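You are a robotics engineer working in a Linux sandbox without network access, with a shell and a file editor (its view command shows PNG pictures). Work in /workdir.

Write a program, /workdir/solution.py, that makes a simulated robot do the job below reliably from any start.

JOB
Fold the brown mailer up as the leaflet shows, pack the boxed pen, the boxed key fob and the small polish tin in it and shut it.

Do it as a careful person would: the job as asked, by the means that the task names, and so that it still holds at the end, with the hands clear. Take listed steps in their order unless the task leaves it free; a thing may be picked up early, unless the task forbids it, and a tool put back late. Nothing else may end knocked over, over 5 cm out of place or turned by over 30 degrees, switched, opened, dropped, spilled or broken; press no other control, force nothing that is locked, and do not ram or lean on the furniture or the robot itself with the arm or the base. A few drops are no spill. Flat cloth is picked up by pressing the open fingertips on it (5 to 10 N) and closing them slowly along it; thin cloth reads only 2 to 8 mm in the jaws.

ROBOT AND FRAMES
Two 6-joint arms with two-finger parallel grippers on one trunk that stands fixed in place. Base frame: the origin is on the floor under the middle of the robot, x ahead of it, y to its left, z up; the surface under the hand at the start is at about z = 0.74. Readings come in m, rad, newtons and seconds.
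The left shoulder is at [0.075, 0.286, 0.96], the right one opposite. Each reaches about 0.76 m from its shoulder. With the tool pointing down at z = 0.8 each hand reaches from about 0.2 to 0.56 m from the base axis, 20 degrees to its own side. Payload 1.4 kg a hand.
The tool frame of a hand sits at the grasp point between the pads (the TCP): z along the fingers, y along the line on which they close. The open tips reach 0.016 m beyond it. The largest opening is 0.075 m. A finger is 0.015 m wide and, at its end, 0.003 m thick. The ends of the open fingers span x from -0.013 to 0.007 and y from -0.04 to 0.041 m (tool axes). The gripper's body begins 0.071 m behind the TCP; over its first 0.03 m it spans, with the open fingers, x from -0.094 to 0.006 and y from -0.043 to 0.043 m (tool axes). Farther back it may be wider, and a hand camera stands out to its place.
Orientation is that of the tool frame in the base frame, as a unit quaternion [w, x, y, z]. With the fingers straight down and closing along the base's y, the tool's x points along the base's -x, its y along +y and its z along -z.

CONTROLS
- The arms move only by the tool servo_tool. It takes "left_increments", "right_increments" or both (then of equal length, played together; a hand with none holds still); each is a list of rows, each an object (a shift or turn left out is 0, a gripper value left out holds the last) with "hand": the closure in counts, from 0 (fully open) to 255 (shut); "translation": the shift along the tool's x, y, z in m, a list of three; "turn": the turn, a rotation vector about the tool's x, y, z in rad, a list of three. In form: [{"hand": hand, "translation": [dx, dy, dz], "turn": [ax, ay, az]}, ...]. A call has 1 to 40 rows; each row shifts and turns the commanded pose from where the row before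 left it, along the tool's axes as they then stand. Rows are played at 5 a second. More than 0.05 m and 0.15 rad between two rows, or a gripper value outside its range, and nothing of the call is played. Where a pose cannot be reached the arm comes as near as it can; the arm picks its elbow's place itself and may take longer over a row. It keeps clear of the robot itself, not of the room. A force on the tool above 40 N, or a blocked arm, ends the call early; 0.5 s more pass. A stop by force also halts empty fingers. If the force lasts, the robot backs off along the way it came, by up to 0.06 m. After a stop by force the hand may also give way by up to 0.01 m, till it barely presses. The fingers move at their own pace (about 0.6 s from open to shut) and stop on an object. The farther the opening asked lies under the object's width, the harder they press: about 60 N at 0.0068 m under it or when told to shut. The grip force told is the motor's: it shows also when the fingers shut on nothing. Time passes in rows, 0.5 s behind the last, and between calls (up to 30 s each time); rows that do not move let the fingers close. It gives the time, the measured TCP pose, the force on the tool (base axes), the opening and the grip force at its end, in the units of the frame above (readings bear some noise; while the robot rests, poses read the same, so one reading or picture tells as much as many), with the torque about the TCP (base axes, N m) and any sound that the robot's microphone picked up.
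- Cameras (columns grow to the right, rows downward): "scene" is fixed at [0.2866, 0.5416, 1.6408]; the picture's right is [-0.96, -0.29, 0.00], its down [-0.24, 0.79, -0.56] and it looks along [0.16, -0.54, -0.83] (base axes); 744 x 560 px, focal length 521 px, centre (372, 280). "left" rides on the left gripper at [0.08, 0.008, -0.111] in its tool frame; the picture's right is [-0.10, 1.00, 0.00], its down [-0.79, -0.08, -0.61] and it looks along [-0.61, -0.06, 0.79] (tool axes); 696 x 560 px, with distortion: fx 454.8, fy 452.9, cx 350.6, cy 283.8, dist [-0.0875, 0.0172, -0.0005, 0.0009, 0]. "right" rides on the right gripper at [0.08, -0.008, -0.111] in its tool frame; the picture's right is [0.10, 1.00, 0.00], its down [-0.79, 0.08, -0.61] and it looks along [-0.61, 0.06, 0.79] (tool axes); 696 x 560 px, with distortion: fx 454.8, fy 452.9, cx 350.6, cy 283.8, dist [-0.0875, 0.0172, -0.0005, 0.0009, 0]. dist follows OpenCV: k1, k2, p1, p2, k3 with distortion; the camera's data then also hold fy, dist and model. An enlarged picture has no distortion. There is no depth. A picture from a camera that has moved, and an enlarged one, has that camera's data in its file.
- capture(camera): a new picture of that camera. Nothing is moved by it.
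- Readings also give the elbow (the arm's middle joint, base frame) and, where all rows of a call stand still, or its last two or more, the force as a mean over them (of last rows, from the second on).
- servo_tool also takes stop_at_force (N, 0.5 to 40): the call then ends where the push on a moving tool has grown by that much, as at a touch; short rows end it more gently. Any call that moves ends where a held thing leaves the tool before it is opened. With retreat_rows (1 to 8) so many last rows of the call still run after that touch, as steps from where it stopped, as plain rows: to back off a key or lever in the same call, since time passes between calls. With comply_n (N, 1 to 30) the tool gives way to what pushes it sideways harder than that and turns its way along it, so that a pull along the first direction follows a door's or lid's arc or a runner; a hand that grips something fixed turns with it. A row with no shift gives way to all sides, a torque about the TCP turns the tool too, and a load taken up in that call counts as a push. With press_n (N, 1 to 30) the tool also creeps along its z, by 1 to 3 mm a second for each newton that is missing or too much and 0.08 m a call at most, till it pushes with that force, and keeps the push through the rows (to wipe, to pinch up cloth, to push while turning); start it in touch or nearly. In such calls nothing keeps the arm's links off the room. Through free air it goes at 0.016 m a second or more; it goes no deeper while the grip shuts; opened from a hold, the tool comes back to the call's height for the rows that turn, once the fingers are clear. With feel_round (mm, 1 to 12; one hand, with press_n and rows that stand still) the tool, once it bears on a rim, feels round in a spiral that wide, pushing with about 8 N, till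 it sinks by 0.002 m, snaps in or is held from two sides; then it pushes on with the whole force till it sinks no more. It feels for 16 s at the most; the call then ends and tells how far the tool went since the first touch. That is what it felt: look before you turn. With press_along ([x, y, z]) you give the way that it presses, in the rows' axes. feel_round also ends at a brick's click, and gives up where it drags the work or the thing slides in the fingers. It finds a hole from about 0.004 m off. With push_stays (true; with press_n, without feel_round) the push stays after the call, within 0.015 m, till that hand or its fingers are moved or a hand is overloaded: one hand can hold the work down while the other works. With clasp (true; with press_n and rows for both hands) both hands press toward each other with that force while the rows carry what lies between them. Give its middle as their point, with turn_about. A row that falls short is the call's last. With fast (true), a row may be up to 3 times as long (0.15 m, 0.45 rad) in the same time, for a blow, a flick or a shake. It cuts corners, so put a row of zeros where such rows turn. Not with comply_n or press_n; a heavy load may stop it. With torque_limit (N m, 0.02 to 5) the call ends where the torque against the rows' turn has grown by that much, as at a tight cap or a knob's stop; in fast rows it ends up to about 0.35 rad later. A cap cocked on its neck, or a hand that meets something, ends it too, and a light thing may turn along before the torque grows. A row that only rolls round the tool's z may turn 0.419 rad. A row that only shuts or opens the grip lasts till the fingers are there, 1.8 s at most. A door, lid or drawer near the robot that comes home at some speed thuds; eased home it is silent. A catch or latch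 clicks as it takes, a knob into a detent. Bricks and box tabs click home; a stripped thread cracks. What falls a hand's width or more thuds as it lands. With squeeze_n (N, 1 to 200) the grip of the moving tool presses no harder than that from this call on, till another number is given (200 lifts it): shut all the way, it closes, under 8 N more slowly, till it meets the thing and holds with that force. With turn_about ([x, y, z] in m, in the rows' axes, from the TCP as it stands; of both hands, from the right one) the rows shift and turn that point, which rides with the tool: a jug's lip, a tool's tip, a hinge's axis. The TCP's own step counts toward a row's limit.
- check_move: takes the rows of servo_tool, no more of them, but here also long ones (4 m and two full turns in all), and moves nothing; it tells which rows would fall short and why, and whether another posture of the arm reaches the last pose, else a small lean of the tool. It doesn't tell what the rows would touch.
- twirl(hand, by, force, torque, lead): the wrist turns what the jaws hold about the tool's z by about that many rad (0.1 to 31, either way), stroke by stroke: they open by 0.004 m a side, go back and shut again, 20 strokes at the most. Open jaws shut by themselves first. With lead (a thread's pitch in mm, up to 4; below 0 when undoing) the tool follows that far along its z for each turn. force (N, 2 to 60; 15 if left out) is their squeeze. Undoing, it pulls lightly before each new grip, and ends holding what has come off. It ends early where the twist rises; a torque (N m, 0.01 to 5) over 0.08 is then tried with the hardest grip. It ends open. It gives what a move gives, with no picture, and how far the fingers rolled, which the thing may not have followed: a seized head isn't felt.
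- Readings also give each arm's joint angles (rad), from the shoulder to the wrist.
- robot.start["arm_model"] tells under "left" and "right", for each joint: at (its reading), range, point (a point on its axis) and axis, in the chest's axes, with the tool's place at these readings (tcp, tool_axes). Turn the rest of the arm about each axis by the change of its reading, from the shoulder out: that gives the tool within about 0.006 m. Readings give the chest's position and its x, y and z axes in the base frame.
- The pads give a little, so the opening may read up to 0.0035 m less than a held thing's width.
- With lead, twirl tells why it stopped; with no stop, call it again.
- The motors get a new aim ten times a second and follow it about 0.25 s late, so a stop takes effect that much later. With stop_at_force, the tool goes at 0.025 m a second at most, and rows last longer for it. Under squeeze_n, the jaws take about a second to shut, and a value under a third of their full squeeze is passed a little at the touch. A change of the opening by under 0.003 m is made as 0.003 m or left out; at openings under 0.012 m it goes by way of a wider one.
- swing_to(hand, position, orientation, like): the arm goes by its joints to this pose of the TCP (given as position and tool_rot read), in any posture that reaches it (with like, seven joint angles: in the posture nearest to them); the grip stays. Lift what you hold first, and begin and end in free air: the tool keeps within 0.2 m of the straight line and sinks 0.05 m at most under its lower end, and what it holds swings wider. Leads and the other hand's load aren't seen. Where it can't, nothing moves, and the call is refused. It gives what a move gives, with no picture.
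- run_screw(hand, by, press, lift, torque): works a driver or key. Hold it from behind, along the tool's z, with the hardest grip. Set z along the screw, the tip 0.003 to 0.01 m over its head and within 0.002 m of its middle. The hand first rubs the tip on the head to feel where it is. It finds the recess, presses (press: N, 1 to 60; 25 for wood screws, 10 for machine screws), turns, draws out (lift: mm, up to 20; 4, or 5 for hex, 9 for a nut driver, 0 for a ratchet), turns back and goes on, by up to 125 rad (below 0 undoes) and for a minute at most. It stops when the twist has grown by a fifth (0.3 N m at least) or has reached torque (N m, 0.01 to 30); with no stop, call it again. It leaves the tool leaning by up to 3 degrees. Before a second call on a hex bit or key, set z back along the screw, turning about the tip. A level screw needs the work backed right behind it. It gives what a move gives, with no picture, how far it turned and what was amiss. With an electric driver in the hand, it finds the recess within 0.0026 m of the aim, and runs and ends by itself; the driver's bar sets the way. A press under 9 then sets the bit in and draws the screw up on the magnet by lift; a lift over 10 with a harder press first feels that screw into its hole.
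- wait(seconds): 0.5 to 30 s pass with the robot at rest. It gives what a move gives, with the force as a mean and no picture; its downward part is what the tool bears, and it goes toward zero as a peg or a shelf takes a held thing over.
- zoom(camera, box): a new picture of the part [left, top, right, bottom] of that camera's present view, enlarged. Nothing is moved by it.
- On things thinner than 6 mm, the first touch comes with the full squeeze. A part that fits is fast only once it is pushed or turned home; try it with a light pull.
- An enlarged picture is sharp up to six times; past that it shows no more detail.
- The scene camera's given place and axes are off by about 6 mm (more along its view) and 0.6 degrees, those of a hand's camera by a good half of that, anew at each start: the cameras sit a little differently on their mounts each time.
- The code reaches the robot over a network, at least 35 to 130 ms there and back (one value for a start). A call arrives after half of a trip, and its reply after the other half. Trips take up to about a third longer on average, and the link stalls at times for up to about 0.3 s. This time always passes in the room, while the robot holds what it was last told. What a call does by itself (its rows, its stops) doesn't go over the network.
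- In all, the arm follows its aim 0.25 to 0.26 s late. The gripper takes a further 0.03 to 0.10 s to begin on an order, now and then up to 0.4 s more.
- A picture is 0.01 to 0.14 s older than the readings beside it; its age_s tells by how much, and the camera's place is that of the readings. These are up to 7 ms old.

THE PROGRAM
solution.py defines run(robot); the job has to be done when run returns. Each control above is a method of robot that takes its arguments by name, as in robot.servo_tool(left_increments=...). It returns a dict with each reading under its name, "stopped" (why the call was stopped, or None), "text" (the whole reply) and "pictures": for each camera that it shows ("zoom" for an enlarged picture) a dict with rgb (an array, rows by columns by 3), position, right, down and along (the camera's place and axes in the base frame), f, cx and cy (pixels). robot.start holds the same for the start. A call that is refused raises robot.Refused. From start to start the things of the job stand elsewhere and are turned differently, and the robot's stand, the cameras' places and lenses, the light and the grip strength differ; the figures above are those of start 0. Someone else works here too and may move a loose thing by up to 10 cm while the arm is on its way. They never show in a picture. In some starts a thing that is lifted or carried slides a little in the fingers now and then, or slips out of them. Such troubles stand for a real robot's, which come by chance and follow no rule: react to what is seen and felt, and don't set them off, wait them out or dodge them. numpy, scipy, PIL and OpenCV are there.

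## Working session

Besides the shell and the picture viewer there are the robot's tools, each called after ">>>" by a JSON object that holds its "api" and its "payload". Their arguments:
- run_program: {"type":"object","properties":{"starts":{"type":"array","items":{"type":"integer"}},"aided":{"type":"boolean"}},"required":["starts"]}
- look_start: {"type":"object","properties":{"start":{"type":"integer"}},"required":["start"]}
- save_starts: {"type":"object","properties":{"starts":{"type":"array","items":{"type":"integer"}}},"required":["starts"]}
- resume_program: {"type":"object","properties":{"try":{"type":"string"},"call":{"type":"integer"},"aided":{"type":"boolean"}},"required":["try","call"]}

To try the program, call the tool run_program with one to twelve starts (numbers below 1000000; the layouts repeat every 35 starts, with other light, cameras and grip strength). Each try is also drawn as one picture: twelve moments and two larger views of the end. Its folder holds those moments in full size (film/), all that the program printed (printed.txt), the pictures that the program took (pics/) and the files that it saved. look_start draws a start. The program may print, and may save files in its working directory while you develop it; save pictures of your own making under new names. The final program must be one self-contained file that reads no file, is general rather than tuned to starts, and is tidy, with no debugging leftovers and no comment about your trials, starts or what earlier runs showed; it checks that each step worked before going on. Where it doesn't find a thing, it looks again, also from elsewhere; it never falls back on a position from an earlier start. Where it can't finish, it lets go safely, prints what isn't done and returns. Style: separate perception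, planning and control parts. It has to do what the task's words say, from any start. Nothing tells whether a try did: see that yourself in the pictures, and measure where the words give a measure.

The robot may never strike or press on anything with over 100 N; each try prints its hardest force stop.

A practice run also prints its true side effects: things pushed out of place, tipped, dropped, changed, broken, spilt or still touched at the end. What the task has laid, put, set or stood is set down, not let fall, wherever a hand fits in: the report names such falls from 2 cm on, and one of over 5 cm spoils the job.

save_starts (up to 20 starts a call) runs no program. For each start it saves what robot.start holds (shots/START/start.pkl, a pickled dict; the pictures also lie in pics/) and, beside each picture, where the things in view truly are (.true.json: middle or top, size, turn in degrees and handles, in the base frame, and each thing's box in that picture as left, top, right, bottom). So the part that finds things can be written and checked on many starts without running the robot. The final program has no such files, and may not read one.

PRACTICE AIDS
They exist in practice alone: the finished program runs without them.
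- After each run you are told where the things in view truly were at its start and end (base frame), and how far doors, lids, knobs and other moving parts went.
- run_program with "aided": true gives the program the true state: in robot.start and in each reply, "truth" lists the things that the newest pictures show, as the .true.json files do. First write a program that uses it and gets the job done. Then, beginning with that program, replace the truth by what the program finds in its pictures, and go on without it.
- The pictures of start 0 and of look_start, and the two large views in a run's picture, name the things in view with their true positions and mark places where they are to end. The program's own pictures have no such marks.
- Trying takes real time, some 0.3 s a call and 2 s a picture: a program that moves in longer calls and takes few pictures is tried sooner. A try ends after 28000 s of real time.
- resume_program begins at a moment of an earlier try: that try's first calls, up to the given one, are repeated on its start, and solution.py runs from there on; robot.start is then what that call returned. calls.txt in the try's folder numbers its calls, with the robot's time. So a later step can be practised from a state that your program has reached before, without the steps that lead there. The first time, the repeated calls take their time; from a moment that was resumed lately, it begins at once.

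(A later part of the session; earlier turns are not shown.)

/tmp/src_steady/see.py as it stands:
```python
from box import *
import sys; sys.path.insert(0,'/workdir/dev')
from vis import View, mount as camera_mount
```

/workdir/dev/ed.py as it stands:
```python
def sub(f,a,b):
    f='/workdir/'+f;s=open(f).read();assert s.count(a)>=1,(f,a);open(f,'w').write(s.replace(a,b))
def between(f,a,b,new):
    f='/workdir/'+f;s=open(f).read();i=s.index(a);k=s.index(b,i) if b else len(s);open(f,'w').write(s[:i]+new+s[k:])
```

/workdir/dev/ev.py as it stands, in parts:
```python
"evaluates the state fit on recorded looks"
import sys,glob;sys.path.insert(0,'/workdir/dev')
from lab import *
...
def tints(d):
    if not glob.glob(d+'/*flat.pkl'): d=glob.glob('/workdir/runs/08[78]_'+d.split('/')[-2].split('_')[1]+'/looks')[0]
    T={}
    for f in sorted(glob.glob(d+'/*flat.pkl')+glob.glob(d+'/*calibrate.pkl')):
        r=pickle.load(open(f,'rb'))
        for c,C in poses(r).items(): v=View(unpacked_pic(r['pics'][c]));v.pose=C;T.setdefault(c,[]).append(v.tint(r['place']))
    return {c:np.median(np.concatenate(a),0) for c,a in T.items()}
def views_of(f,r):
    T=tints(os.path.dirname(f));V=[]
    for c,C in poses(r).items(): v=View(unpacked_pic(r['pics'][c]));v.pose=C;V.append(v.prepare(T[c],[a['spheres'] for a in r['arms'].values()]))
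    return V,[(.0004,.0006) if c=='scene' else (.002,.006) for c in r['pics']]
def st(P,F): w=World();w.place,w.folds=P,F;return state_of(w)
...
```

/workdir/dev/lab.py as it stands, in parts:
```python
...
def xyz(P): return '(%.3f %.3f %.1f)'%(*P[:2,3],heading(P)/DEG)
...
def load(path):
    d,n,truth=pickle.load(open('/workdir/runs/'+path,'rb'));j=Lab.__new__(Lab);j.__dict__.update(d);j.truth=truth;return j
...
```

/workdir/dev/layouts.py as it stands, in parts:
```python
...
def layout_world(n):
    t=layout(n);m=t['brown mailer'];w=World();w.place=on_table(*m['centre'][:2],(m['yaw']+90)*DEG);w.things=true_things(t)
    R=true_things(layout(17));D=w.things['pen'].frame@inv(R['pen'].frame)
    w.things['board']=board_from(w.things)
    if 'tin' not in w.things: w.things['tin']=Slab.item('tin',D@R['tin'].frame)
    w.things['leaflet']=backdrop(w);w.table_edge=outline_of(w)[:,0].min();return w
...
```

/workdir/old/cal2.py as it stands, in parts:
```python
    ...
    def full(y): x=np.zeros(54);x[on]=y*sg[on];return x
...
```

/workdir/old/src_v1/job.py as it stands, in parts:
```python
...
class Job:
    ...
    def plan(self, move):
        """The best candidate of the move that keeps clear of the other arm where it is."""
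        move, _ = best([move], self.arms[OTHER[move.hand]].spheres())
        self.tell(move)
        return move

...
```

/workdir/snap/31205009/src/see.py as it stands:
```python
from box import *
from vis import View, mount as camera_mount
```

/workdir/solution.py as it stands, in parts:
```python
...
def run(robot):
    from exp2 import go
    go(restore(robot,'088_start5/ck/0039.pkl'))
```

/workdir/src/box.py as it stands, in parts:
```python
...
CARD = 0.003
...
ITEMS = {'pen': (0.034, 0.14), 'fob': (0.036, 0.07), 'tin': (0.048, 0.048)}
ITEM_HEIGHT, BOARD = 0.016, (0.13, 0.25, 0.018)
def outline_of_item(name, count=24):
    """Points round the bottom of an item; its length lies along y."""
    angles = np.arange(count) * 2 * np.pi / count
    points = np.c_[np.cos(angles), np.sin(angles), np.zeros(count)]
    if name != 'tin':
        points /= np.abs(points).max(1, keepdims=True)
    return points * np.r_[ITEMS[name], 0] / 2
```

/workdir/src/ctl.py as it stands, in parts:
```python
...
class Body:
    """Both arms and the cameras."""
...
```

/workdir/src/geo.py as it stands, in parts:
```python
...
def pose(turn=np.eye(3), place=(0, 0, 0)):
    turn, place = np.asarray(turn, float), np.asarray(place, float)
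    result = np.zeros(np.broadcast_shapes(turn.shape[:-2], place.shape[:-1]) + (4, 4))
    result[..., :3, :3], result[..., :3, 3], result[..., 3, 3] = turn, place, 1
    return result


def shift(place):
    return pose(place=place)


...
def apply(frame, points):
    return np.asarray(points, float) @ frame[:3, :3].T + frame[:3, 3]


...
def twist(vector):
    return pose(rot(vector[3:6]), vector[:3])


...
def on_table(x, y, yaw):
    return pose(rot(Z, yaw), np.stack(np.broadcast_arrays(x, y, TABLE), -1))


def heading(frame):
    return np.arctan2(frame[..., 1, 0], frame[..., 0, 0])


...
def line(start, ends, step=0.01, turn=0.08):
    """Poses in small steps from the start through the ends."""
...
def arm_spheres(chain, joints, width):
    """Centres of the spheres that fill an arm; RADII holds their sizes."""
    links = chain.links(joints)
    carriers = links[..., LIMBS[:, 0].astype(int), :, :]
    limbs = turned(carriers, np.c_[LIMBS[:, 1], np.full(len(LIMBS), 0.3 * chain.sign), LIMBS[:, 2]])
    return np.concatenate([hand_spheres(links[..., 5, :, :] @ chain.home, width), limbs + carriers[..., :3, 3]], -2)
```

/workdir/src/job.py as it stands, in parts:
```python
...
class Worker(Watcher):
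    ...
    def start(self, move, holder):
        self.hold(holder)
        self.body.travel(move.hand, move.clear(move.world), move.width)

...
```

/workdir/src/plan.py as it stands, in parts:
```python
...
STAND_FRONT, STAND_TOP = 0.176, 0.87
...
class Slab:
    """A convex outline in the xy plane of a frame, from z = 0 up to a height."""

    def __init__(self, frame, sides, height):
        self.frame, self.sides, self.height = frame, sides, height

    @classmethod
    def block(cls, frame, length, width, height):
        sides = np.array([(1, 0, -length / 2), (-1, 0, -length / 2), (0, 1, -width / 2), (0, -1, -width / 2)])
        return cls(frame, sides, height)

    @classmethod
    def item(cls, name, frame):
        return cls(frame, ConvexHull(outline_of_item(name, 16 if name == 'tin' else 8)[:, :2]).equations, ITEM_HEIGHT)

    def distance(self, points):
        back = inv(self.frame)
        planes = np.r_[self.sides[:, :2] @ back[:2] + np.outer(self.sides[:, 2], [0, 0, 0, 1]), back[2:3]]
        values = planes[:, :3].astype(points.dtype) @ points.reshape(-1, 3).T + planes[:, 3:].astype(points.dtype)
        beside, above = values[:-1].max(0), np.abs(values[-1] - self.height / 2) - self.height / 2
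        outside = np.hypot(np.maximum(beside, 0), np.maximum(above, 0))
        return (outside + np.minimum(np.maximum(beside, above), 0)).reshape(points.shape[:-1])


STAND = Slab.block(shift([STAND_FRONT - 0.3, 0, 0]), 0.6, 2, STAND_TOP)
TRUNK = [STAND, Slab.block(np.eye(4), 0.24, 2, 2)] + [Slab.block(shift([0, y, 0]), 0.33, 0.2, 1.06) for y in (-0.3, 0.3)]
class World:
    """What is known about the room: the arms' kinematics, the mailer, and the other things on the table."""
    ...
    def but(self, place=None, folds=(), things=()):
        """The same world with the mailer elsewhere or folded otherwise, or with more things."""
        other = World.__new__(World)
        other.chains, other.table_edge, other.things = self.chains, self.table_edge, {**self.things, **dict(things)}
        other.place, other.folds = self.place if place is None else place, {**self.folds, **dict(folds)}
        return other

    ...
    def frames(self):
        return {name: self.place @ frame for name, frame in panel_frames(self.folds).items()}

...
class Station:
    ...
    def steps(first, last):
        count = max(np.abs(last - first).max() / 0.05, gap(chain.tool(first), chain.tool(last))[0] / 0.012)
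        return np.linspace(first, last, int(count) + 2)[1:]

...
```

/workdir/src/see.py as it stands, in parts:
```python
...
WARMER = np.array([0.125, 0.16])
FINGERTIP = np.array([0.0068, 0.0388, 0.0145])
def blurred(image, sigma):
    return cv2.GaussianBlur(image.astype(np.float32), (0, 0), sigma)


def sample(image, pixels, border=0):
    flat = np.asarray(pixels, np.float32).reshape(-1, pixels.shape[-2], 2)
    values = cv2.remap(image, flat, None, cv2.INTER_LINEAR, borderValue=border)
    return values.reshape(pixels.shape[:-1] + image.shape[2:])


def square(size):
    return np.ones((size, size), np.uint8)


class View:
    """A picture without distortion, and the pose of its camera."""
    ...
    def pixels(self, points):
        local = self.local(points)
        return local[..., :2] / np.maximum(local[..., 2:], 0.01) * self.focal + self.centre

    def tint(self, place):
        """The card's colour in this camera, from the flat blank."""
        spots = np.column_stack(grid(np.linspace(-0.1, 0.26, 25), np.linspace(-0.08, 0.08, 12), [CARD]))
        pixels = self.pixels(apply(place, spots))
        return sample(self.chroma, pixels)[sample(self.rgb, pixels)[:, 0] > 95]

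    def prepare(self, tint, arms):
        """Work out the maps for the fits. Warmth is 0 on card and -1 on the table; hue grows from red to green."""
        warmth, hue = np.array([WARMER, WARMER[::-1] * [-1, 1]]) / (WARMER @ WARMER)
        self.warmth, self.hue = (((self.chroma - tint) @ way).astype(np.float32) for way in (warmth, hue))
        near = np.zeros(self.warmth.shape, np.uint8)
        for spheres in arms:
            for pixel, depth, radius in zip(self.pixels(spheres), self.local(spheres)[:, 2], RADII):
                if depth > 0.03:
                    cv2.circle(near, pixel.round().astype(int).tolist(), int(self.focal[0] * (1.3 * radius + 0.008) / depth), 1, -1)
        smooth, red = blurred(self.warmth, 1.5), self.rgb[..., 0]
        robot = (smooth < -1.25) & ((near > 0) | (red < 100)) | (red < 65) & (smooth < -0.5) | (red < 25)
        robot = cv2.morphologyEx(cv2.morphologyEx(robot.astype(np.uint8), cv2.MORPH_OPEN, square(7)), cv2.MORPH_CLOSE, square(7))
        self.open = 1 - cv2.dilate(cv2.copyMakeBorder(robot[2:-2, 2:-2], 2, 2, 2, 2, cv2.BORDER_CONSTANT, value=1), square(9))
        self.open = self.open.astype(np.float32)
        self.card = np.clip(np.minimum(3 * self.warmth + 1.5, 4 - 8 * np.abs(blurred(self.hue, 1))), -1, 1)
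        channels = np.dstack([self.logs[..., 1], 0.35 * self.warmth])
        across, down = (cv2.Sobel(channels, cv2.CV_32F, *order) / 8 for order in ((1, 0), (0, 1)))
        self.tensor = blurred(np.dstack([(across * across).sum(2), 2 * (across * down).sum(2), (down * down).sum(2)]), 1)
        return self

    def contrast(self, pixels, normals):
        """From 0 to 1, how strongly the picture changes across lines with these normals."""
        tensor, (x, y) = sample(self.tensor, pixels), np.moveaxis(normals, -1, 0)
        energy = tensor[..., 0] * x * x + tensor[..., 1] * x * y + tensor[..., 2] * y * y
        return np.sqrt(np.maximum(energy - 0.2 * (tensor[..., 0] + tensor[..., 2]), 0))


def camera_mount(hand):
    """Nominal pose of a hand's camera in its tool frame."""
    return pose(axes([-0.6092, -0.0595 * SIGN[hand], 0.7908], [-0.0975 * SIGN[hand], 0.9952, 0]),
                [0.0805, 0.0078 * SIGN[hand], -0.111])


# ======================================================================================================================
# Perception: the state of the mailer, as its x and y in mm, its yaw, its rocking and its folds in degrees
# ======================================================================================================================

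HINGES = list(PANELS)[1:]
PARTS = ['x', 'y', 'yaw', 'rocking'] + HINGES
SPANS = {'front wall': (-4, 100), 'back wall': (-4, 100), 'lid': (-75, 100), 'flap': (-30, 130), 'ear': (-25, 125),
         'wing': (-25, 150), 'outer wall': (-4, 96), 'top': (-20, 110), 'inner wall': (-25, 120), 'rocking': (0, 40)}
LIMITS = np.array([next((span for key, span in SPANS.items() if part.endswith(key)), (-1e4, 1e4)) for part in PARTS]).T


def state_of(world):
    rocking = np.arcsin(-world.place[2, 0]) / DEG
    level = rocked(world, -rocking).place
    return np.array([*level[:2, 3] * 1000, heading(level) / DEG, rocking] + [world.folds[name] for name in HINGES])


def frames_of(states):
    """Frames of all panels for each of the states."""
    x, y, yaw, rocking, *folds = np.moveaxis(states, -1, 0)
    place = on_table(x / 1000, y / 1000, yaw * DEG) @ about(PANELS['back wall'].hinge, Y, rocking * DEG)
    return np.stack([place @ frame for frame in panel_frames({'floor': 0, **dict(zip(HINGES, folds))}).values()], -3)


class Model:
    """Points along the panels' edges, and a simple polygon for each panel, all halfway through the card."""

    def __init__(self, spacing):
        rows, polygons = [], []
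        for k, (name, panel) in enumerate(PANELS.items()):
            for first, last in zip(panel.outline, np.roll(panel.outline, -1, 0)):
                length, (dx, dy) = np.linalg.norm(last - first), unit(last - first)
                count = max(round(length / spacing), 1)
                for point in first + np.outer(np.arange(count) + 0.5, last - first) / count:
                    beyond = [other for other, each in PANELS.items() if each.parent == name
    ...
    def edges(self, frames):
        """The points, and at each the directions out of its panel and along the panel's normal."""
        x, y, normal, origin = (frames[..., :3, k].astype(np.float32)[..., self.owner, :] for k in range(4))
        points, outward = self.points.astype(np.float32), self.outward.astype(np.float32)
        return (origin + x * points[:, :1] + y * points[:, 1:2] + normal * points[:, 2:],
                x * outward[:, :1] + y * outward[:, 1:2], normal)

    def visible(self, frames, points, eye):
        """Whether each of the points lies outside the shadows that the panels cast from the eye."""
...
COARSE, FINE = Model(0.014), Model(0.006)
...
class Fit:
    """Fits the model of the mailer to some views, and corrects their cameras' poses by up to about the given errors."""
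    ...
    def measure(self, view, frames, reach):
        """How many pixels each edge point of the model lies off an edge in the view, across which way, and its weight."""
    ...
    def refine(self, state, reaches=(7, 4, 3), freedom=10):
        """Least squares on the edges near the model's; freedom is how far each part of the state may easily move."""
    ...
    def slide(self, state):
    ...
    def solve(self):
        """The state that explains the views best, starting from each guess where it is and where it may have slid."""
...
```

View /tmp/m.png

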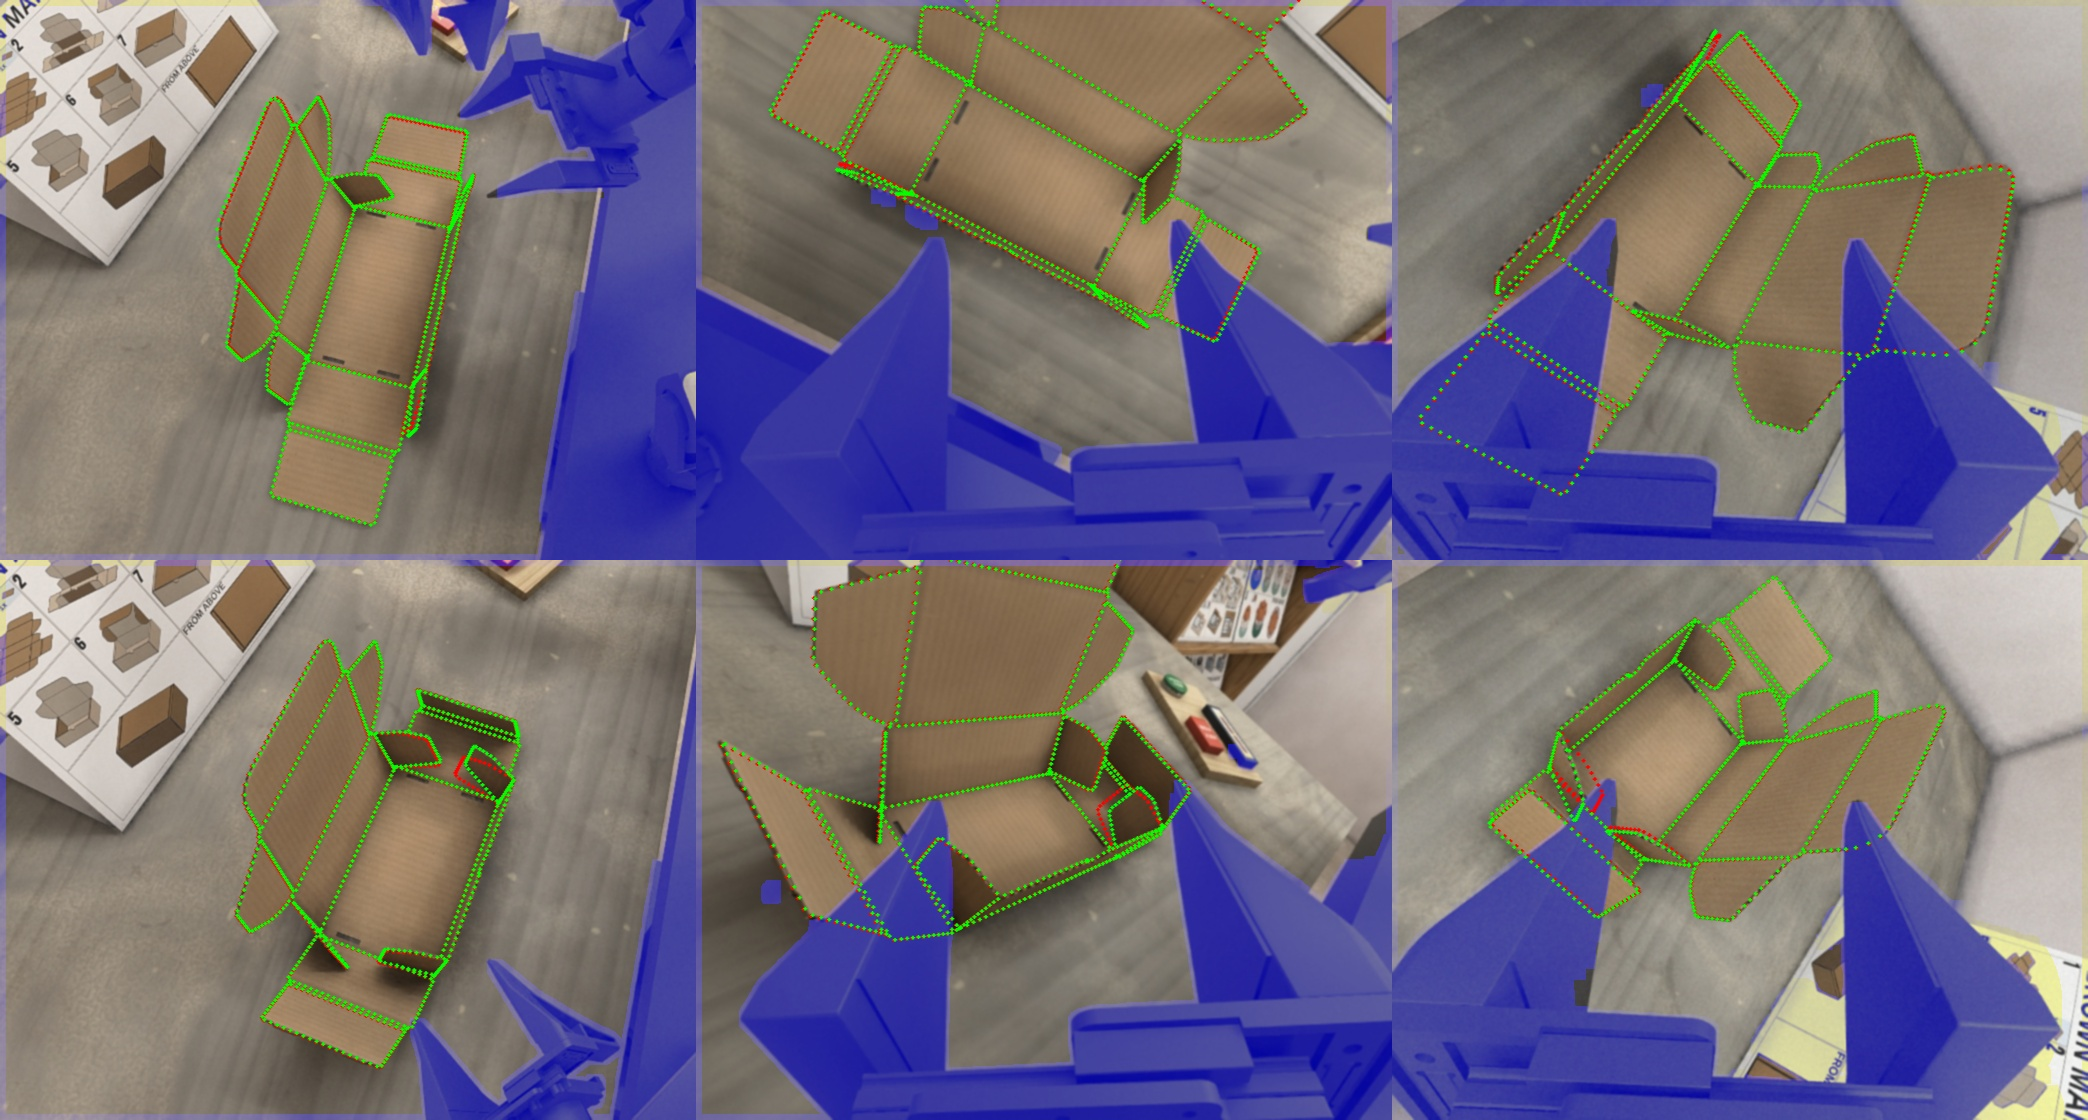

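```bash
cd /workdir; cat > /tmp/d.py <<'E'
import sys;sys.path.insert(0,'/workdir/dev')
from ev import *
rows=[]
for f in sys.argv[1:]:
    f='/workdir/runs/'+f.replace(':','/looks/')+'_look.pkl';r=pickle.load(open(f,'rb'));V,E=views_of(f,r);fit=Fit(V,E,[st(r['place'],r['folds'])]);s=fit.solve();out=[]
    for v in V:
        fr=frames_of(s[None]);off,ac,w,sh=fit.measure(v,fr,3);P=v.pixels(FINE.edges(fr)[0][0]);im=cv2.resize(np.ascontiguousarray(v.rgb.astype(np.uint8)[...,::-1]),None,fx=1.5,fy=1.5)
        for p,o,a,ww in zip(P[sh],off[sh],ac[sh],w[sh]):
            p=(p+.5)*1.5-.5;col=(0,0,255) if ww==0 else (0,255,0) if ww>.9 else (255,255,0)
            cv2.line(im,tuple((p*8).astype(int).tolist()),tuple(((p+a*o*6)*8).astype(int).tolist()),col,1,cv2.LINE_AA,3);cv2.circle(im,tuple((p*8).astype(int).tolist()),9,col,-1,cv2.LINE_AA,3)
        c=np.clip(np.median(P[sh],0)*1.5-330,0,[im.shape[1]-660,im.shape[0]-660]).astype(int);out.append(im[c[1]:c[1]+660,c[0]:c[0]+660])
    rows.append(np.hstack(out))
cv2.imwrite('/tmp/m.png',np.vstack(rows))
E
python3 /tmp/d.py 087_start9:0133 087_start0:0799
```

```text
(no output)
```

View /tmp/m.png

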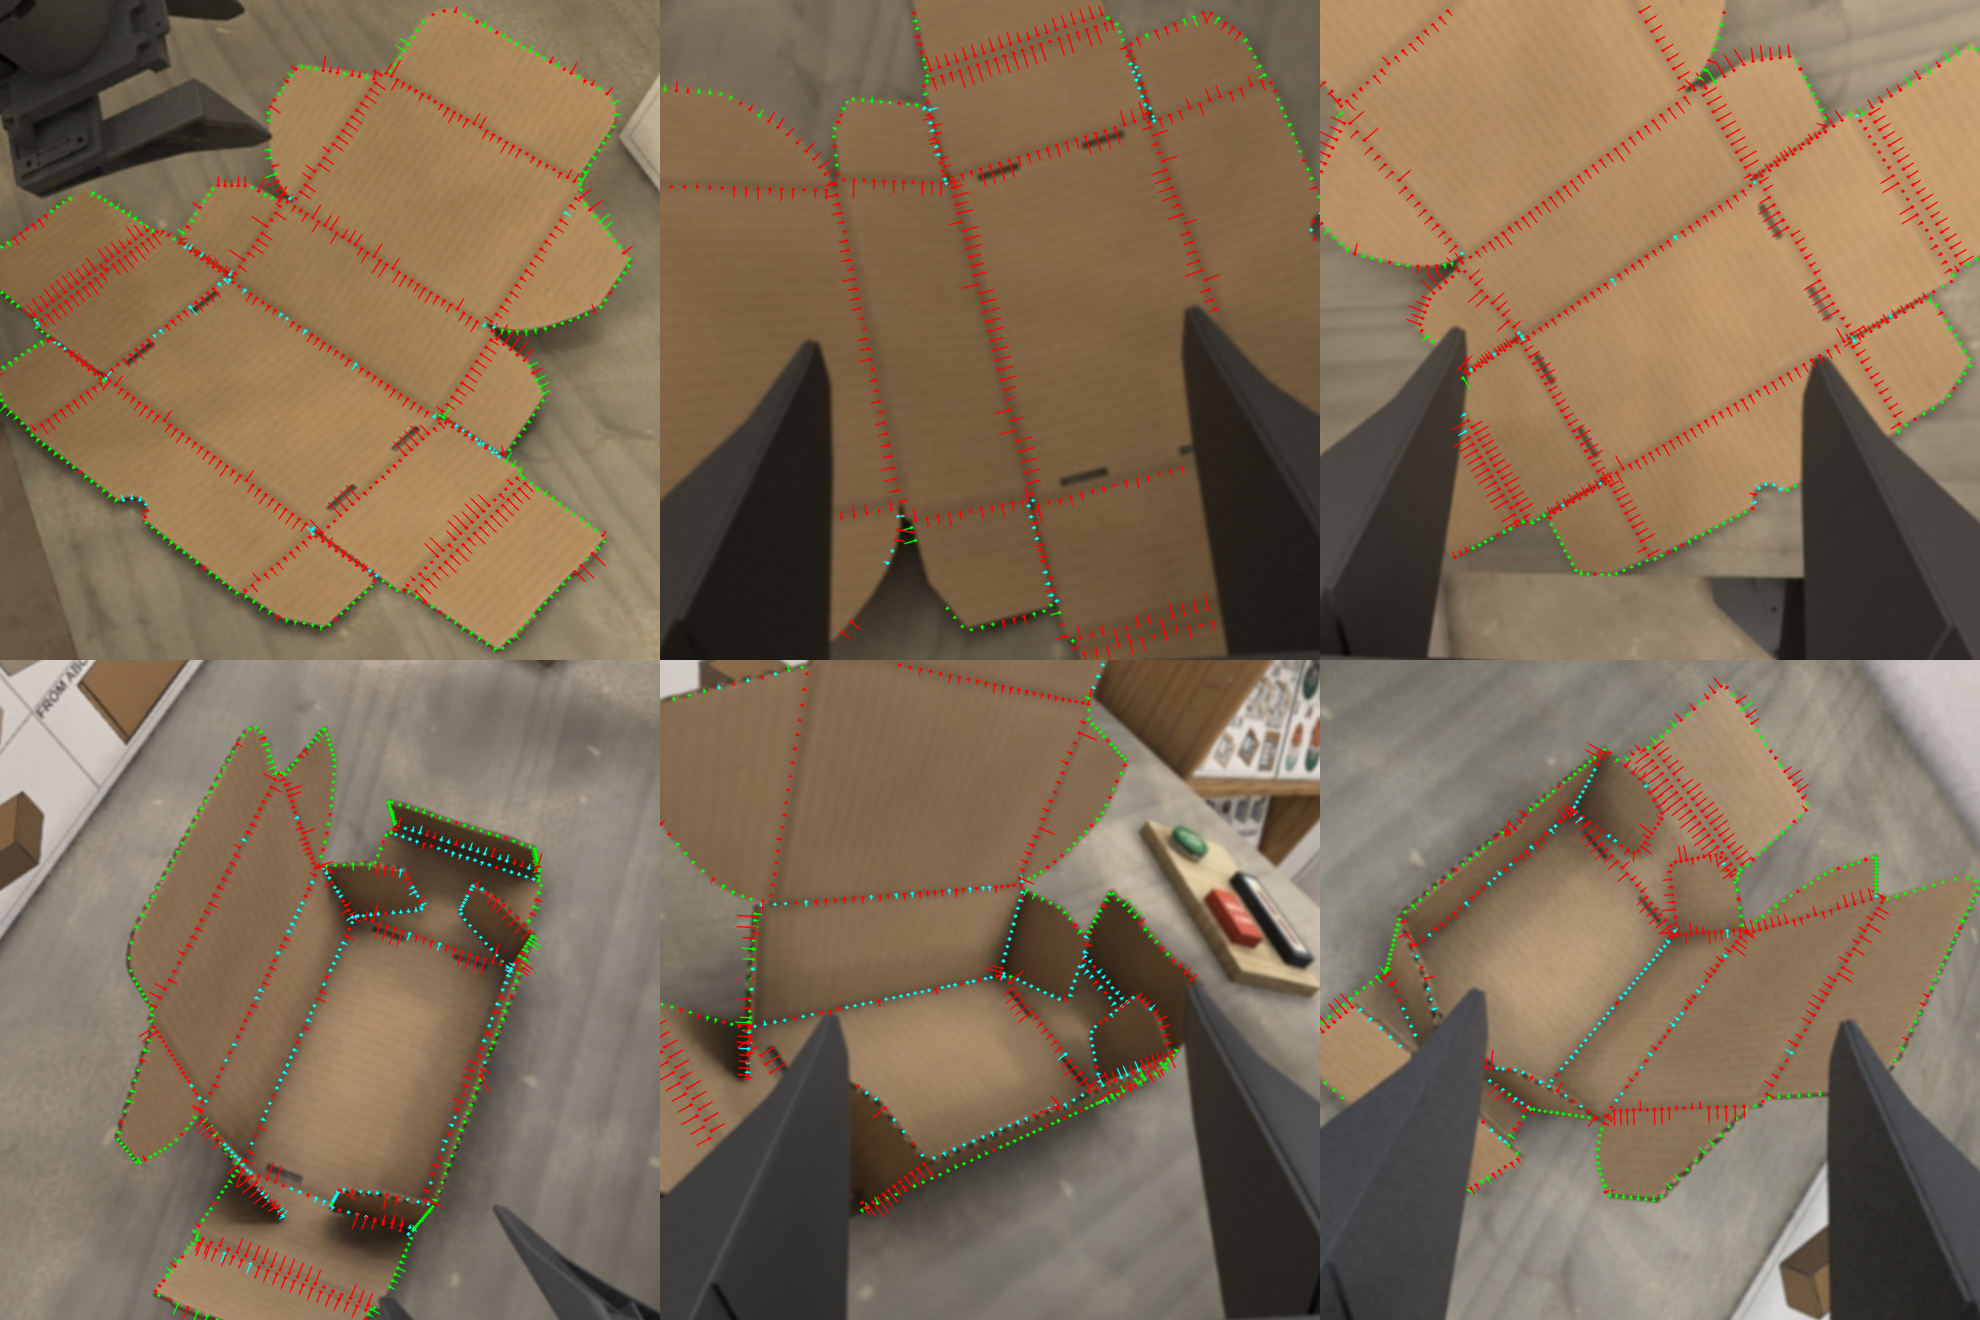

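```bash
cd /workdir; python3 - <<'E'
import sys;sys.path.insert(0,'/workdir/dev')
from ed import *
between('src/see.py',"        steps = np.arange(-reach - 1, reach + 1.1, 0.5)","        return offsets, across, weights * shown, shown",'''        steps = np.arange(-reach - 1, reach + 1.1)
        lines = (pixels + across * thickness[:, None])[:, None] + steps[:, None] * across[:, None]
        outline = sum(way * np.minimum(sample(view.warmth, lines - way * step * across[:, None]), 0.3) / 2
                      for way in (1, -1) for step in (1, 2.5))
        beyond = points + 0.004 * (across @ view.pose[:3, :2].T)
        beyond = beyond + 2 * (beyond - view.pose[:3, 3])
        shown, clear = FINE.visible(frames[[0, 0]], np.array([points, beyond]), view.pose[:3, 3])
        on_rim = (outline.max(1) > 0.3) & clear
        inner = view.contrast(lines - (across * (thickness * cut_shows)[:, None])[:, None], across[:, None])
        strength = np.where(on_rim[:, None], outline, 10 * inner)
        before, middle, after = strength[:, :-2], strength[:, 1:-1], strength[:, 2:]
        peaks = middle * (middle >= np.maximum(before, after)) * (middle > 0.25) * (sample(view.open, lines[:, 1:-1]) > 0.99)
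        best = np.arange(len(peaks)), (peaks * np.exp(-0.5 * (steps[1:-1] / reach) ** 2)).argmax(1)
        offsets = steps[1:-1][best[1]] + (0.5 * (before - after) / np.minimum(before - 2 * middle + after, -1e-6))[best].clip(-1, 1)
        weights = (peaks[best] > 0) * np.where(on_rim, 1, np.where(FINE.crease, 0.1, 0.35))
        shown &= sample(view.open, pixels) > 0.99
''')
E
cat dev/ed.py; grep -n "return offsets" -B2 -A2 src/see.py; python3 dev/ev.py 087_start9 087_start0 087_start17 '088*' 2>&1 > /tmp/ev.txt; awk 'NF>5' /tmp/ev.txt;  awk '{print $3}' /tmp/ev.txt | sort | uniq -c | tr '\n' ' '
```

```text
def sub(f,a,b):
    f='/workdir/'+f;s=open(f).read();assert s.count(a)>=1,(f,a);open(f,'w').write(s.replace(a,b))
def between(f,a,b,new):
    f='/workdir/'+f;s=open(f).read();i=s.index(a);k=s.index(b,i) if b else len(s);open(f,'w').write(s[:i]+new+s[k:])
259-        weights = (peaks[best] > 0) * np.where(on_rim, 1, np.where(FINE.crease, 0.1, 0.35))
260-        shown &= sample(view.open, pixels) > 0.99
261:        return offsets, across, weights * shown, shown
262-
263-    def refine(self, state, reaches=(7, 4, 3), freedom=10):
7_9 0065 sh0.97 n1 1.3s [ 0.2 -0.4  0.   3.5] LFE3/0
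7_9 0103 sh0.95 n1 0.6s [ 0.  -1.5 -0.3  0. ] 
7_9 0327 sh0.90 n1 1.5s  RBE48/85?
7_9 0616 sh0.91 n1 0.6s  RIW-0/-1
7_9 0645 sh0.89 n1 0.7s  RIW0/1
7_9 0671 sh0.89 n1 0.6s  RIW-2/1
7_9 0696 sh0.88 n1 0.7s  RIW-2/1
7_9 0726 sh0.85 n2 1.5s  ROW45/41 RIW-5/1
7_9 0756 sh0.88 n1 1.2s  RBE69/48?
7_9 0804 sh0.86 n1 1.0s  RBE72/48?
7_9 0850 sh0.89 n1 1.1s  LIW5/3
7_9 0895 sh0.88 n1 1.4s  LIW11/3
7_0 0125 sh0.96 n1 0.6s [-1.5  0.3 -0.2  4. ] 
7_0 0204 sh0.95 n1 1.0s [-9.8 -0.3 -0.1 26.1] L-1/-53?
7_0 0431 sh0.93 n1 1.4s  LBE60/85?
7_0 0560 sh0.91 n1 1.8s  RIW2/-0
7_0 0621 sh0.92 n1 0.6s  LOW-0/11?
7_0 0650 sh0.93 n1 1.0s  RFE72/80? RIW-0/1
7_0 0676 sh0.91 n1 0.6s  RFE72/80? RIW2/1
7_0 0705 sh0.92 n1 0.6s  RFE70/80?
7_0 0799 sh0.93 n1 1.0s  RFE62/80?
7_17 0070 sh0.95 n1 0.9s [-0.4 -0.6 -0.2  6.5] L-1/-12? RIW-5/-0
7_17 0100 sh0.96 n1 0.6s [-0.1 -0.4 -0.2  4.7] L-1/-10?
7_17 0129 sh0.95 n1 0.6s [-0.3 -0.3 -0.2  4.9] L-2/-11?
7_17 0159 sh0.95 n1 0.6s [-0.4 -0.3 -0.2  6.4] L-2/-13? RIW-3/-0
7_17 0189 sh0.95 n1 0.8s [-0.9 -0.4 -0.2  7.8] L-1/-17?
7_17 0220 sh0.94 n1 0.6s [-1.4 -0.4 -0.2  9.9] L-0/-20?
7_17 0249 sh0.94 n1 0.6s [-1.1 -0.2 -0.2  8.2] L-1/-17?
8_2 0039 sh0.96 n1 0.8s  RIW-2/0
8_2 0209 sh0.93 n1 1.2s [-1.5 -0.4 -0.5  7.1] RIW-3/-0
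8_2 0314 sh0.95 n1 1.0s [-1.3 -0.5 -0.5  6.4] RIW3/12
8_2 0428 sh0.92 n1 1.0s [-1.7 -0.5 -0.4  6.8] 
8_5 0428 sh0.96 n1 0.6s  LIW11/0?
      1 sh0.83       1 sh0.84       1 sh0.85       3 sh0.86       3 sh0.88       4 sh0.89       4 sh0.90       9 sh0.91      11 sh0.92       6 sh0.93      11 sh0.94      11 sh0.95      11 sh0.96       9 sh0.97       7 sh0.98 
```

```bash
cd /workdir; cat > /tmp/c3.py <<'E'
import sys,glob;sys.path.insert(0,'/workdir/dev')
from ev import *
from layouts import *
rows=[]
g=lambda a:cv2.applyColorMap(np.clip(a*255,0,255).astype(np.uint8),cv2.COLORMAP_TURBO)
for n in(1,3,4,7,9,14,19,16,8):
    s=pickle.load(open(f'/workdir/shots/{n}/start.pkl','rb'));w=layout_world(n);v=View(s['pictures']['scene']);v.prepare(np.median(v.tint(w.place),0),[])
    G=np.stack(np.meshgrid(np.arange(-.1,.1,.001),np.arange(-.16,.16,.001),[.026]),-1)[:,:,0];p=v.pixels(apply(w.things['board'].frame,G))
    rows.append(np.vstack([sample(v.rgb,p).astype(np.uint8)[...,::-1],g(sample(v.warmth,p)/8+.7),g(sample(v.hue,p)/2+.5)]))
cv2.imwrite('/tmp/m.png',np.hstack(rows))
E
python3 /tmp/c3.py
```

```text
(no output)
```

View /tmp/m.png

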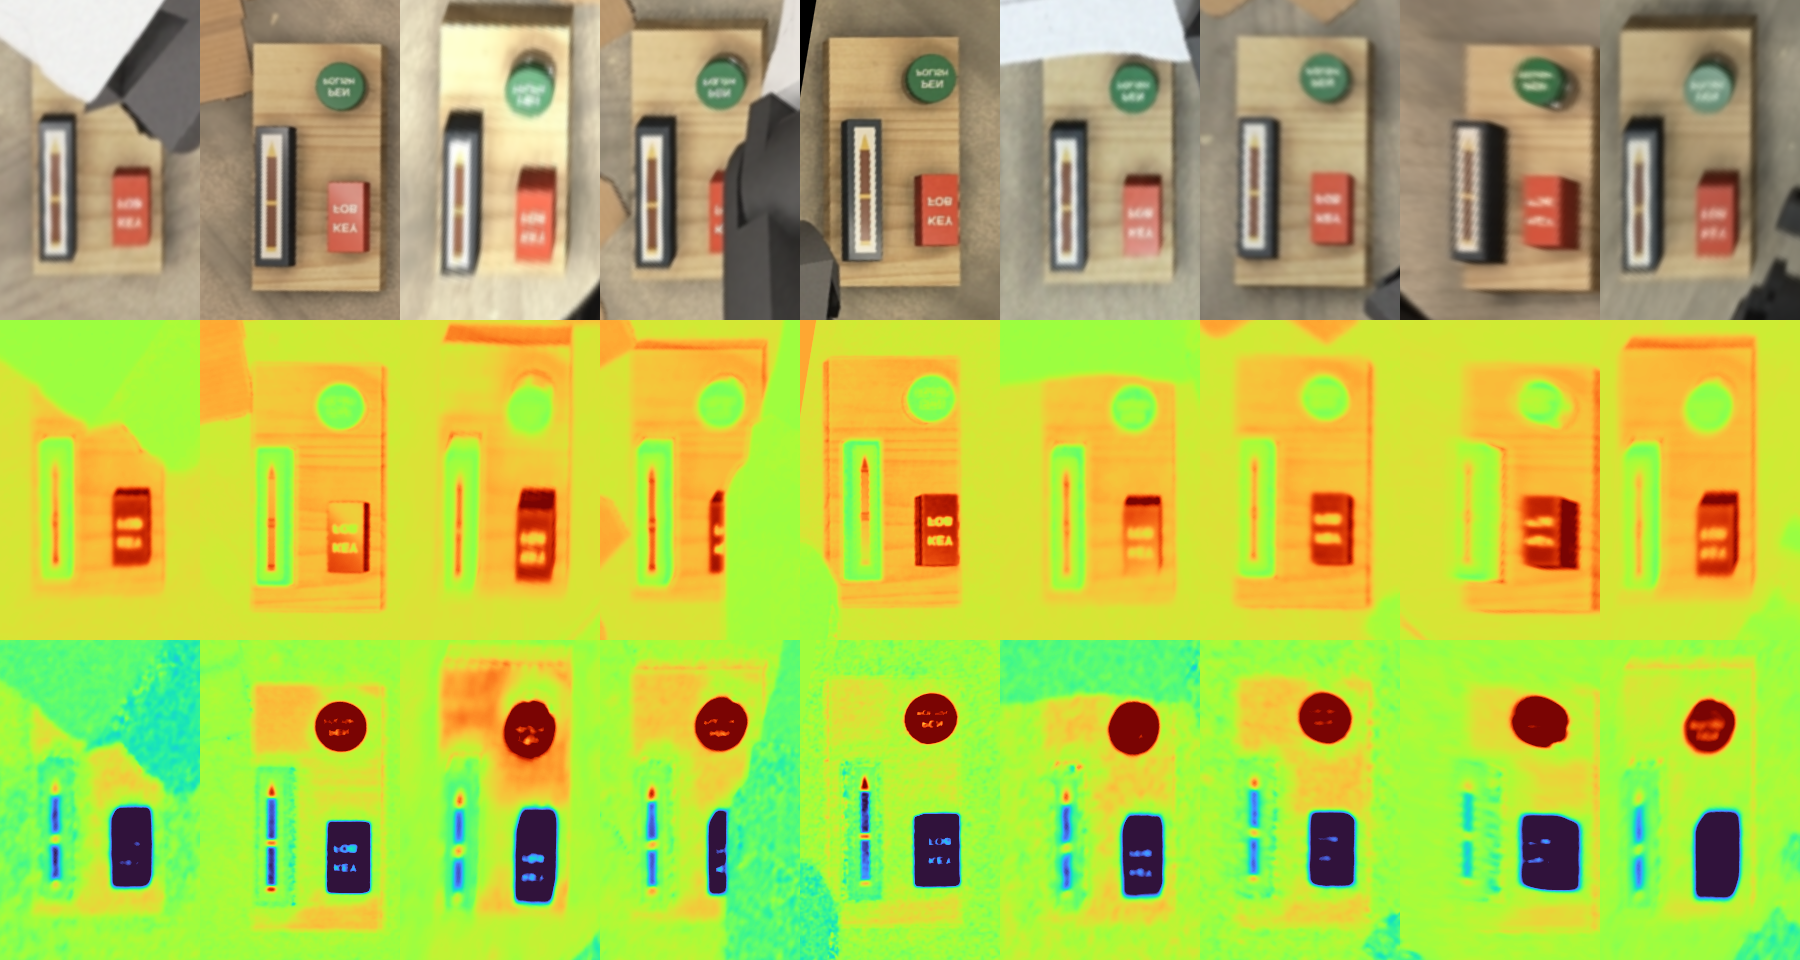

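```bash
cd /workdir; python3 - <<'E'
import sys;sys.path.insert(0,'/workdir/dev')
from ed import *
sub('src/see.py','''        near = np.zeros(self.warmth.shape, np.uint8)
''','''        self.near_arm = near = np.zeros(self.warmth.shape, np.uint8)
''')
sub('src/see.py','''    def tint(self, place):
        """The card's colour in this camera, from the flat blank."""
''','''    def tints(self, place):
        """Samples of the card's colour in this camera, from the flat blank."""
''')
sub('dev/ev.py','v.tint(','v.tints(')
sub('src/see.py','''[0.0805, 0.0078 * SIGN[hand], -0.111])
''','''[0.0805, 0.0078 * SIGN[hand], -0.111])


def find_fingertip(brightness, near, side):
    """The pixel at the very tip of a dark finger that is expected near the given one, or None."""
    corner = near.round().astype(int) - [70, 40]
    patch, inside = brightness[corner[1]:, corner[0]:][:150, :140], 70 + 30 * side
    finger, ground = np.median(patch[120:145, inside - 5:inside + 5]), np.median(patch[:12])
    labels = cv2.connectedComponents(cv2.morphologyEx(np.uint8(patch < (finger + ground) / 2), cv2.MORPH_OPEN, square(3)))[1]
    rows, columns = np.nonzero(labels == labels[135, inside])
    top, middle = rows[0], int(columns[rows < rows[0] + 3].mean())
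    if ground < 1.4 * finger or top < 7 or not 12 < middle < 128:
        return None
    strip = patch[top - 7:top + 9, middle - 11:middle + 12]
    ground, finger = np.median(strip[:5]), strip[12:, 8:15].min()
    cover = np.clip(1.3 * (ground - strip[4:13]) / (ground - finger) - 0.15, 0, 1)
    area = np.r_[0, np.cumsum(cover.sum(1))]
    row = np.interp(12, area, np.arange(len(area))) - 2.8
    weights = cover[max(round(row) + 1, 0):round(row) + 4].sum(0)
    return corner + [middle - 11 + weights @ np.arange(23) / weights.sum(), top - 3 + row] if 25 < area[-1] < 90 else None


def find_mount(views, hand):
    """Pose of a hand's camera in its tool frame, from where its pictures show the open fingertips."""
    view, nominal, spread = views[0], camera_mount(hand), np.repeat([0.003, 0.005], 3)
    brightness = np.mean([each.rgb.max(2) for each in views], 0)

    def pixels(change):
        local = apply(inv(nominal @ twist(change * spread)), FINGERTIP * [[1, -1, 1], [1, 1, 1]])
        return local[:, :2] / local[:, 2:] * view.focal + view.centre

    tips = [find_fingertip(brightness, near, side) for near, side in zip(pixels(np.zeros(6)), (-1, 1))]
    if any(tip is None for tip in tips):
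        return nominal
    change = least_squares(lambda change: np.r_[change, 2 * (pixels(change) - tips).ravel()], np.zeros(6)).x
    return nominal @ twist(change * spread)
''')
open('/workdir/src/see.py','a').write('''

def fit_camera(view, place, error):
    """Correct a view's pose by the flat blank at that place; returns how precisely the picture tells it, or None."""
    state = state_of(World().but(place))
    fit = Fit([view], [error], [state])
    view.pose = place @ inv(frames_of(fit.slide(state))[0]) @ view.pose
    fit.refine(state, (14, 9, 6, 4, 3, 3), 1e-3)
    return fit.information[-6:, -6:] if fit.found > 40 and fit.share > 0.6 else None


# ======================================================================================================================
# Perception: flat things on the table
# ======================================================================================================================

TABLE_MIDDLE, TABLE_REACH = (0.48, 0.1), (0.4, 0.62)
COLOURS = {'pen': lambda view: -1.5 * view.warmth - 1.6, 'fob': lambda view: -1.5 * view.hue - 0.8,
           'tin': lambda view: 2.5 * view.hue - 1.3, 'board': lambda view: 3 * np.abs(view.warmth + 1) - 1}


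def cells_round(middle, reach, size):
    xs, ys = (at + size * np.arange(-int(far / size), int(far / size) + 1) for at, far in zip(middle, reach))
    return np.stack(np.meshgrid(xs, ys, [TABLE], indexing='ij'), -1)[:, :, 0]


def best_match(evidence, cells, shape, yaws):
    """Score and place where the evidence is highest inside a shape and lowest round it; shape gives distances."""
    size, best = cells[1, 0, 0] - cells[0, 0, 0], (-np.inf, None)
    around = cells_round((0, 0), (0.36, 0.36), size) * (X + Y)
    half = int(np.linalg.norm(around[shape(around) < 0.012], axis=-1).max() / size)
    around = cells_round((0, 0), np.full(2, (half + 0.5) * size), size) * (X + Y)
    padded = np.pad(evidence.astype(np.float32), half)
    for yaw in yaws:
        distance = shape(around @ rot(Z, yaw))
        inside, ring = np.clip(0.5 - distance / size, 0, 1), np.clip(1 - np.abs(distance - 0.006) / 0.006, 0, 1)
        scores = cv2.matchTemplate(padded, np.float32(inside / inside.sum() - ring / ring.sum()), cv2.TM_CCORR)
        if scores.max() > best[0]:
            best = scores.max(), pose(rot(Z, yaw), cells.reshape(-1, 3)[scores.argmax()])
    return best


def find_blank(view):
    """Where the flat blank lies: its rim is warmer in colour than what is round it."""
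    def shape(points):
        distance = np.min([slab.distance(points + Z * CARD / 2) for slab in slabs], 0)
        return np.where(distance < 0.003, -1, distance)

    slabs, cells = World().but(np.eye(4)).slabs().values(), cells_round(TABLE_MIDDLE, TABLE_REACH, 0.006)
    pixels = view.pixels(cells)
    warmth, lit = sample(np.float32(view.chroma @ WARMER / (WARMER @ WARMER)), pixels), sample(view.rgb, pixels)[..., 0] > 90
    around = blurred(warmth * lit, 4) / (blurred(lit, 4) + 1e-3)
    return best_match(lit * np.clip(warmth - around, -0.4, 0.4), cells, shape, np.arange(-90, 91, 3) * DEG)[1]


def seen_from_above(views, world, name, cells):
    """At each cell, from 0 to 1, how much the views show a thing's colours there; and whether any view sees it."""
    total, weights = 0, 0
    frames, points = np.array([list(world.frames().values())]), cells.reshape(1, -1, 3)
    for view in views:
        pixels, rays = view.pixels(cells), view.pose[:3, 3] - cells
        shown = COARSE.visible(frames, points, view.pose[:3, 3]).reshape(cells.shape[:2])
        free = sample(np.float32((view.near_arm == 0) | (view.open > 0)), pixels) * (view.local(cells)[..., 2] > 0.05)
        weight = shown * free * view.focal[0] ** 2 * rays[..., 2] ** 2 / np.linalg.norm(rays, axis=-1) ** 4
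        total, weights = total + weight * sample(np.clip(COLOURS[name](view), 0, 1), pixels), weights + weight
    return total / (weights + 1), weights > 1e4


def find_thing(views, world, name, middle=TABLE_MIDDLE, reach=TABLE_REACH):
    """Frame of an item or of the board, or None. An item is taken to lie on the board until that has been found."""
    def support(points):
        if name == 'board':
            return np.zeros(points.shape[:-1])
        board = world.things.get('board')
        return np.where(board.distance(points + Z * 0.005) < 0, BOARD[2], 0.001) if board else np.full(points.shape[:-1], BOARD[2])

    def shape(points):
        distance = slab.distance(points + Z * 0.008)
        return np.maximum(distance, 0.004 - stripe.distance(points + Z * 0.008)) if name == 'pen' else distance

    slab, stripe, yaws = slab_of(name, np.eye(4)), Slab.block(np.eye(4), 0.001, 0.1, 0.016), np.arange(0, 180, 6) * DEG
    for size in (0.003, 0.0012):
        cells = cells_round(middle, reach, size)
        evidence = seen_from_above(views, world, name, cells + Z * (support(cells)[..., None] + 0.011))[0]
        evidence *= (cells[..., 0] > STAND_FRONT) * (cells[..., 0] < 0.78)
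        score, frame = best_match(evidence, cells, shape, [0] if name == 'tin' else yaws)
        middle, reach = frame[:2, 3], np.full(2, 0.165 if name == 'board' else 0.1)
        yaws = heading(frame) + np.arange(-6, 7, 1.5) * DEG
    world.last_score = score
    return shift(Z * support(frame[:3, 3])) @ frame if score > 0.3 else None
''')
sub('src/plan.py','''    @classmethod
    def item(cls, name, frame):
        return cls(frame, ConvexHull(outline_of_item(name, 16 if name == 'tin' else 8)[:, :2]).equations, ITEM_HEIGHT)

''','')
sub('src/plan.py','''STAND = Slab.block(''','''def slab_of(name, frame):
    """An item, or the board that they lie on."""
    if name == 'board':
        return Slab.block(frame, *BOARD)
    return Slab(frame, ConvexHull(outline_of_item(name, 16 if name == 'tin' else 8)[:, :2]).equations, ITEM_HEIGHT)


STAND = Slab.block(''')
import subprocess;subprocess.run("sed -i 's/Slab\\.item(/slab_of(/g' /workdir/src/*.py /workdir/dev/*.py",shell=True)
E
cat > dev/ev2.py <<'E'
"start pictures: blank, items, board"
import sys,glob;sys.path.insert(0,'/workdir/dev')
from ev import *
from layouts import *
def one(n):
    s=pickle.load(open(f'/workdir/shots/{n}/start.pkl','rb'));t=layout_world(n);v=View(s['pictures']['scene']);t0=time.process_time()
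    P=find_blank(v);t1=time.process_time();b=Body(type('R',(),dict(start=s)),World());v.prepare(np.median(v.tints(P),0),[arm_spheres(a.chain,a.joints,a.width) for a in b.arms.values()])
    C=v.pose;ok=fit_camera(v,P,(.008,.012));seen=C@inv(v.pose)@P;Q=on_table(*seen[:2,3],heading(seen));v.pose=Q@inv(P)@v.pose;D=Q@inv(t.place)
    o='%2d %s %.0f %.1f ok%d'%(n,xyz(Q),gap(Q,t.place)[0]*1e3,gap(Q,t.place)[1]/DEG,ok is not None);w=World().but(Q)
    for k in[*ITEMS,'board']:
        F=find_thing([v],w,k,*([np.mean([a.frame[:2,3] for a in w.things.values()],0),(.22,.22)] if k=='board' and w.things else []))
        T=D@t.things[k].frame;o+=' | %s %.2f '%(k,w.last_score)+('-' if F is None else '%.0f %.0f'%(gap(F,T)[0]*1e3,((heading(F)-heading(T))/DEG+90)%180-90 if k!='tin' else 0))
        if F is not None: w.things[k]=slab_of(k,F)
    return o+' %.1f %.1f'%(t1-t0,time.process_time()-t1)
if __name__=='__main__':
    from multiprocessing import Pool
    with Pool(2) as p:
        for l in p.imap(one,range(23)): print(l,flush=True)
E
python3 dev/ev2.py
```

```text
multiprocessing.pool.RemoteTraceback: 
"""
Traceback (most recent call last):
  File "/workdir/dev/ev2.py", line 7, in one
    P=find_blank(v);t1=time.process_time();b=Body(type('R',(),dict(start=s)),World());v.prepare(np.median(v.tints(P),0),[arm_spheres(a.chain,a.joints,a.width) for a in b.arms.values()])
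  File "/workdir/dev/vis.py", line 108, in find_blank
    C=v.T if C is None else C
      ^^^
AttributeError: 'View' object has no attribute 'T'
"""

The above exception was the direct cause of the following exception:

Traceback (most recent call last):
  File "/workdir/dev/ev2.py", line 18, in <module>
    for l in p.imap(one,range(23)): print(l,flush=True)
             ~~~~~~^^^^^^^^^^^^^^^
AttributeError: 'View' object has no attribute 'T'
```

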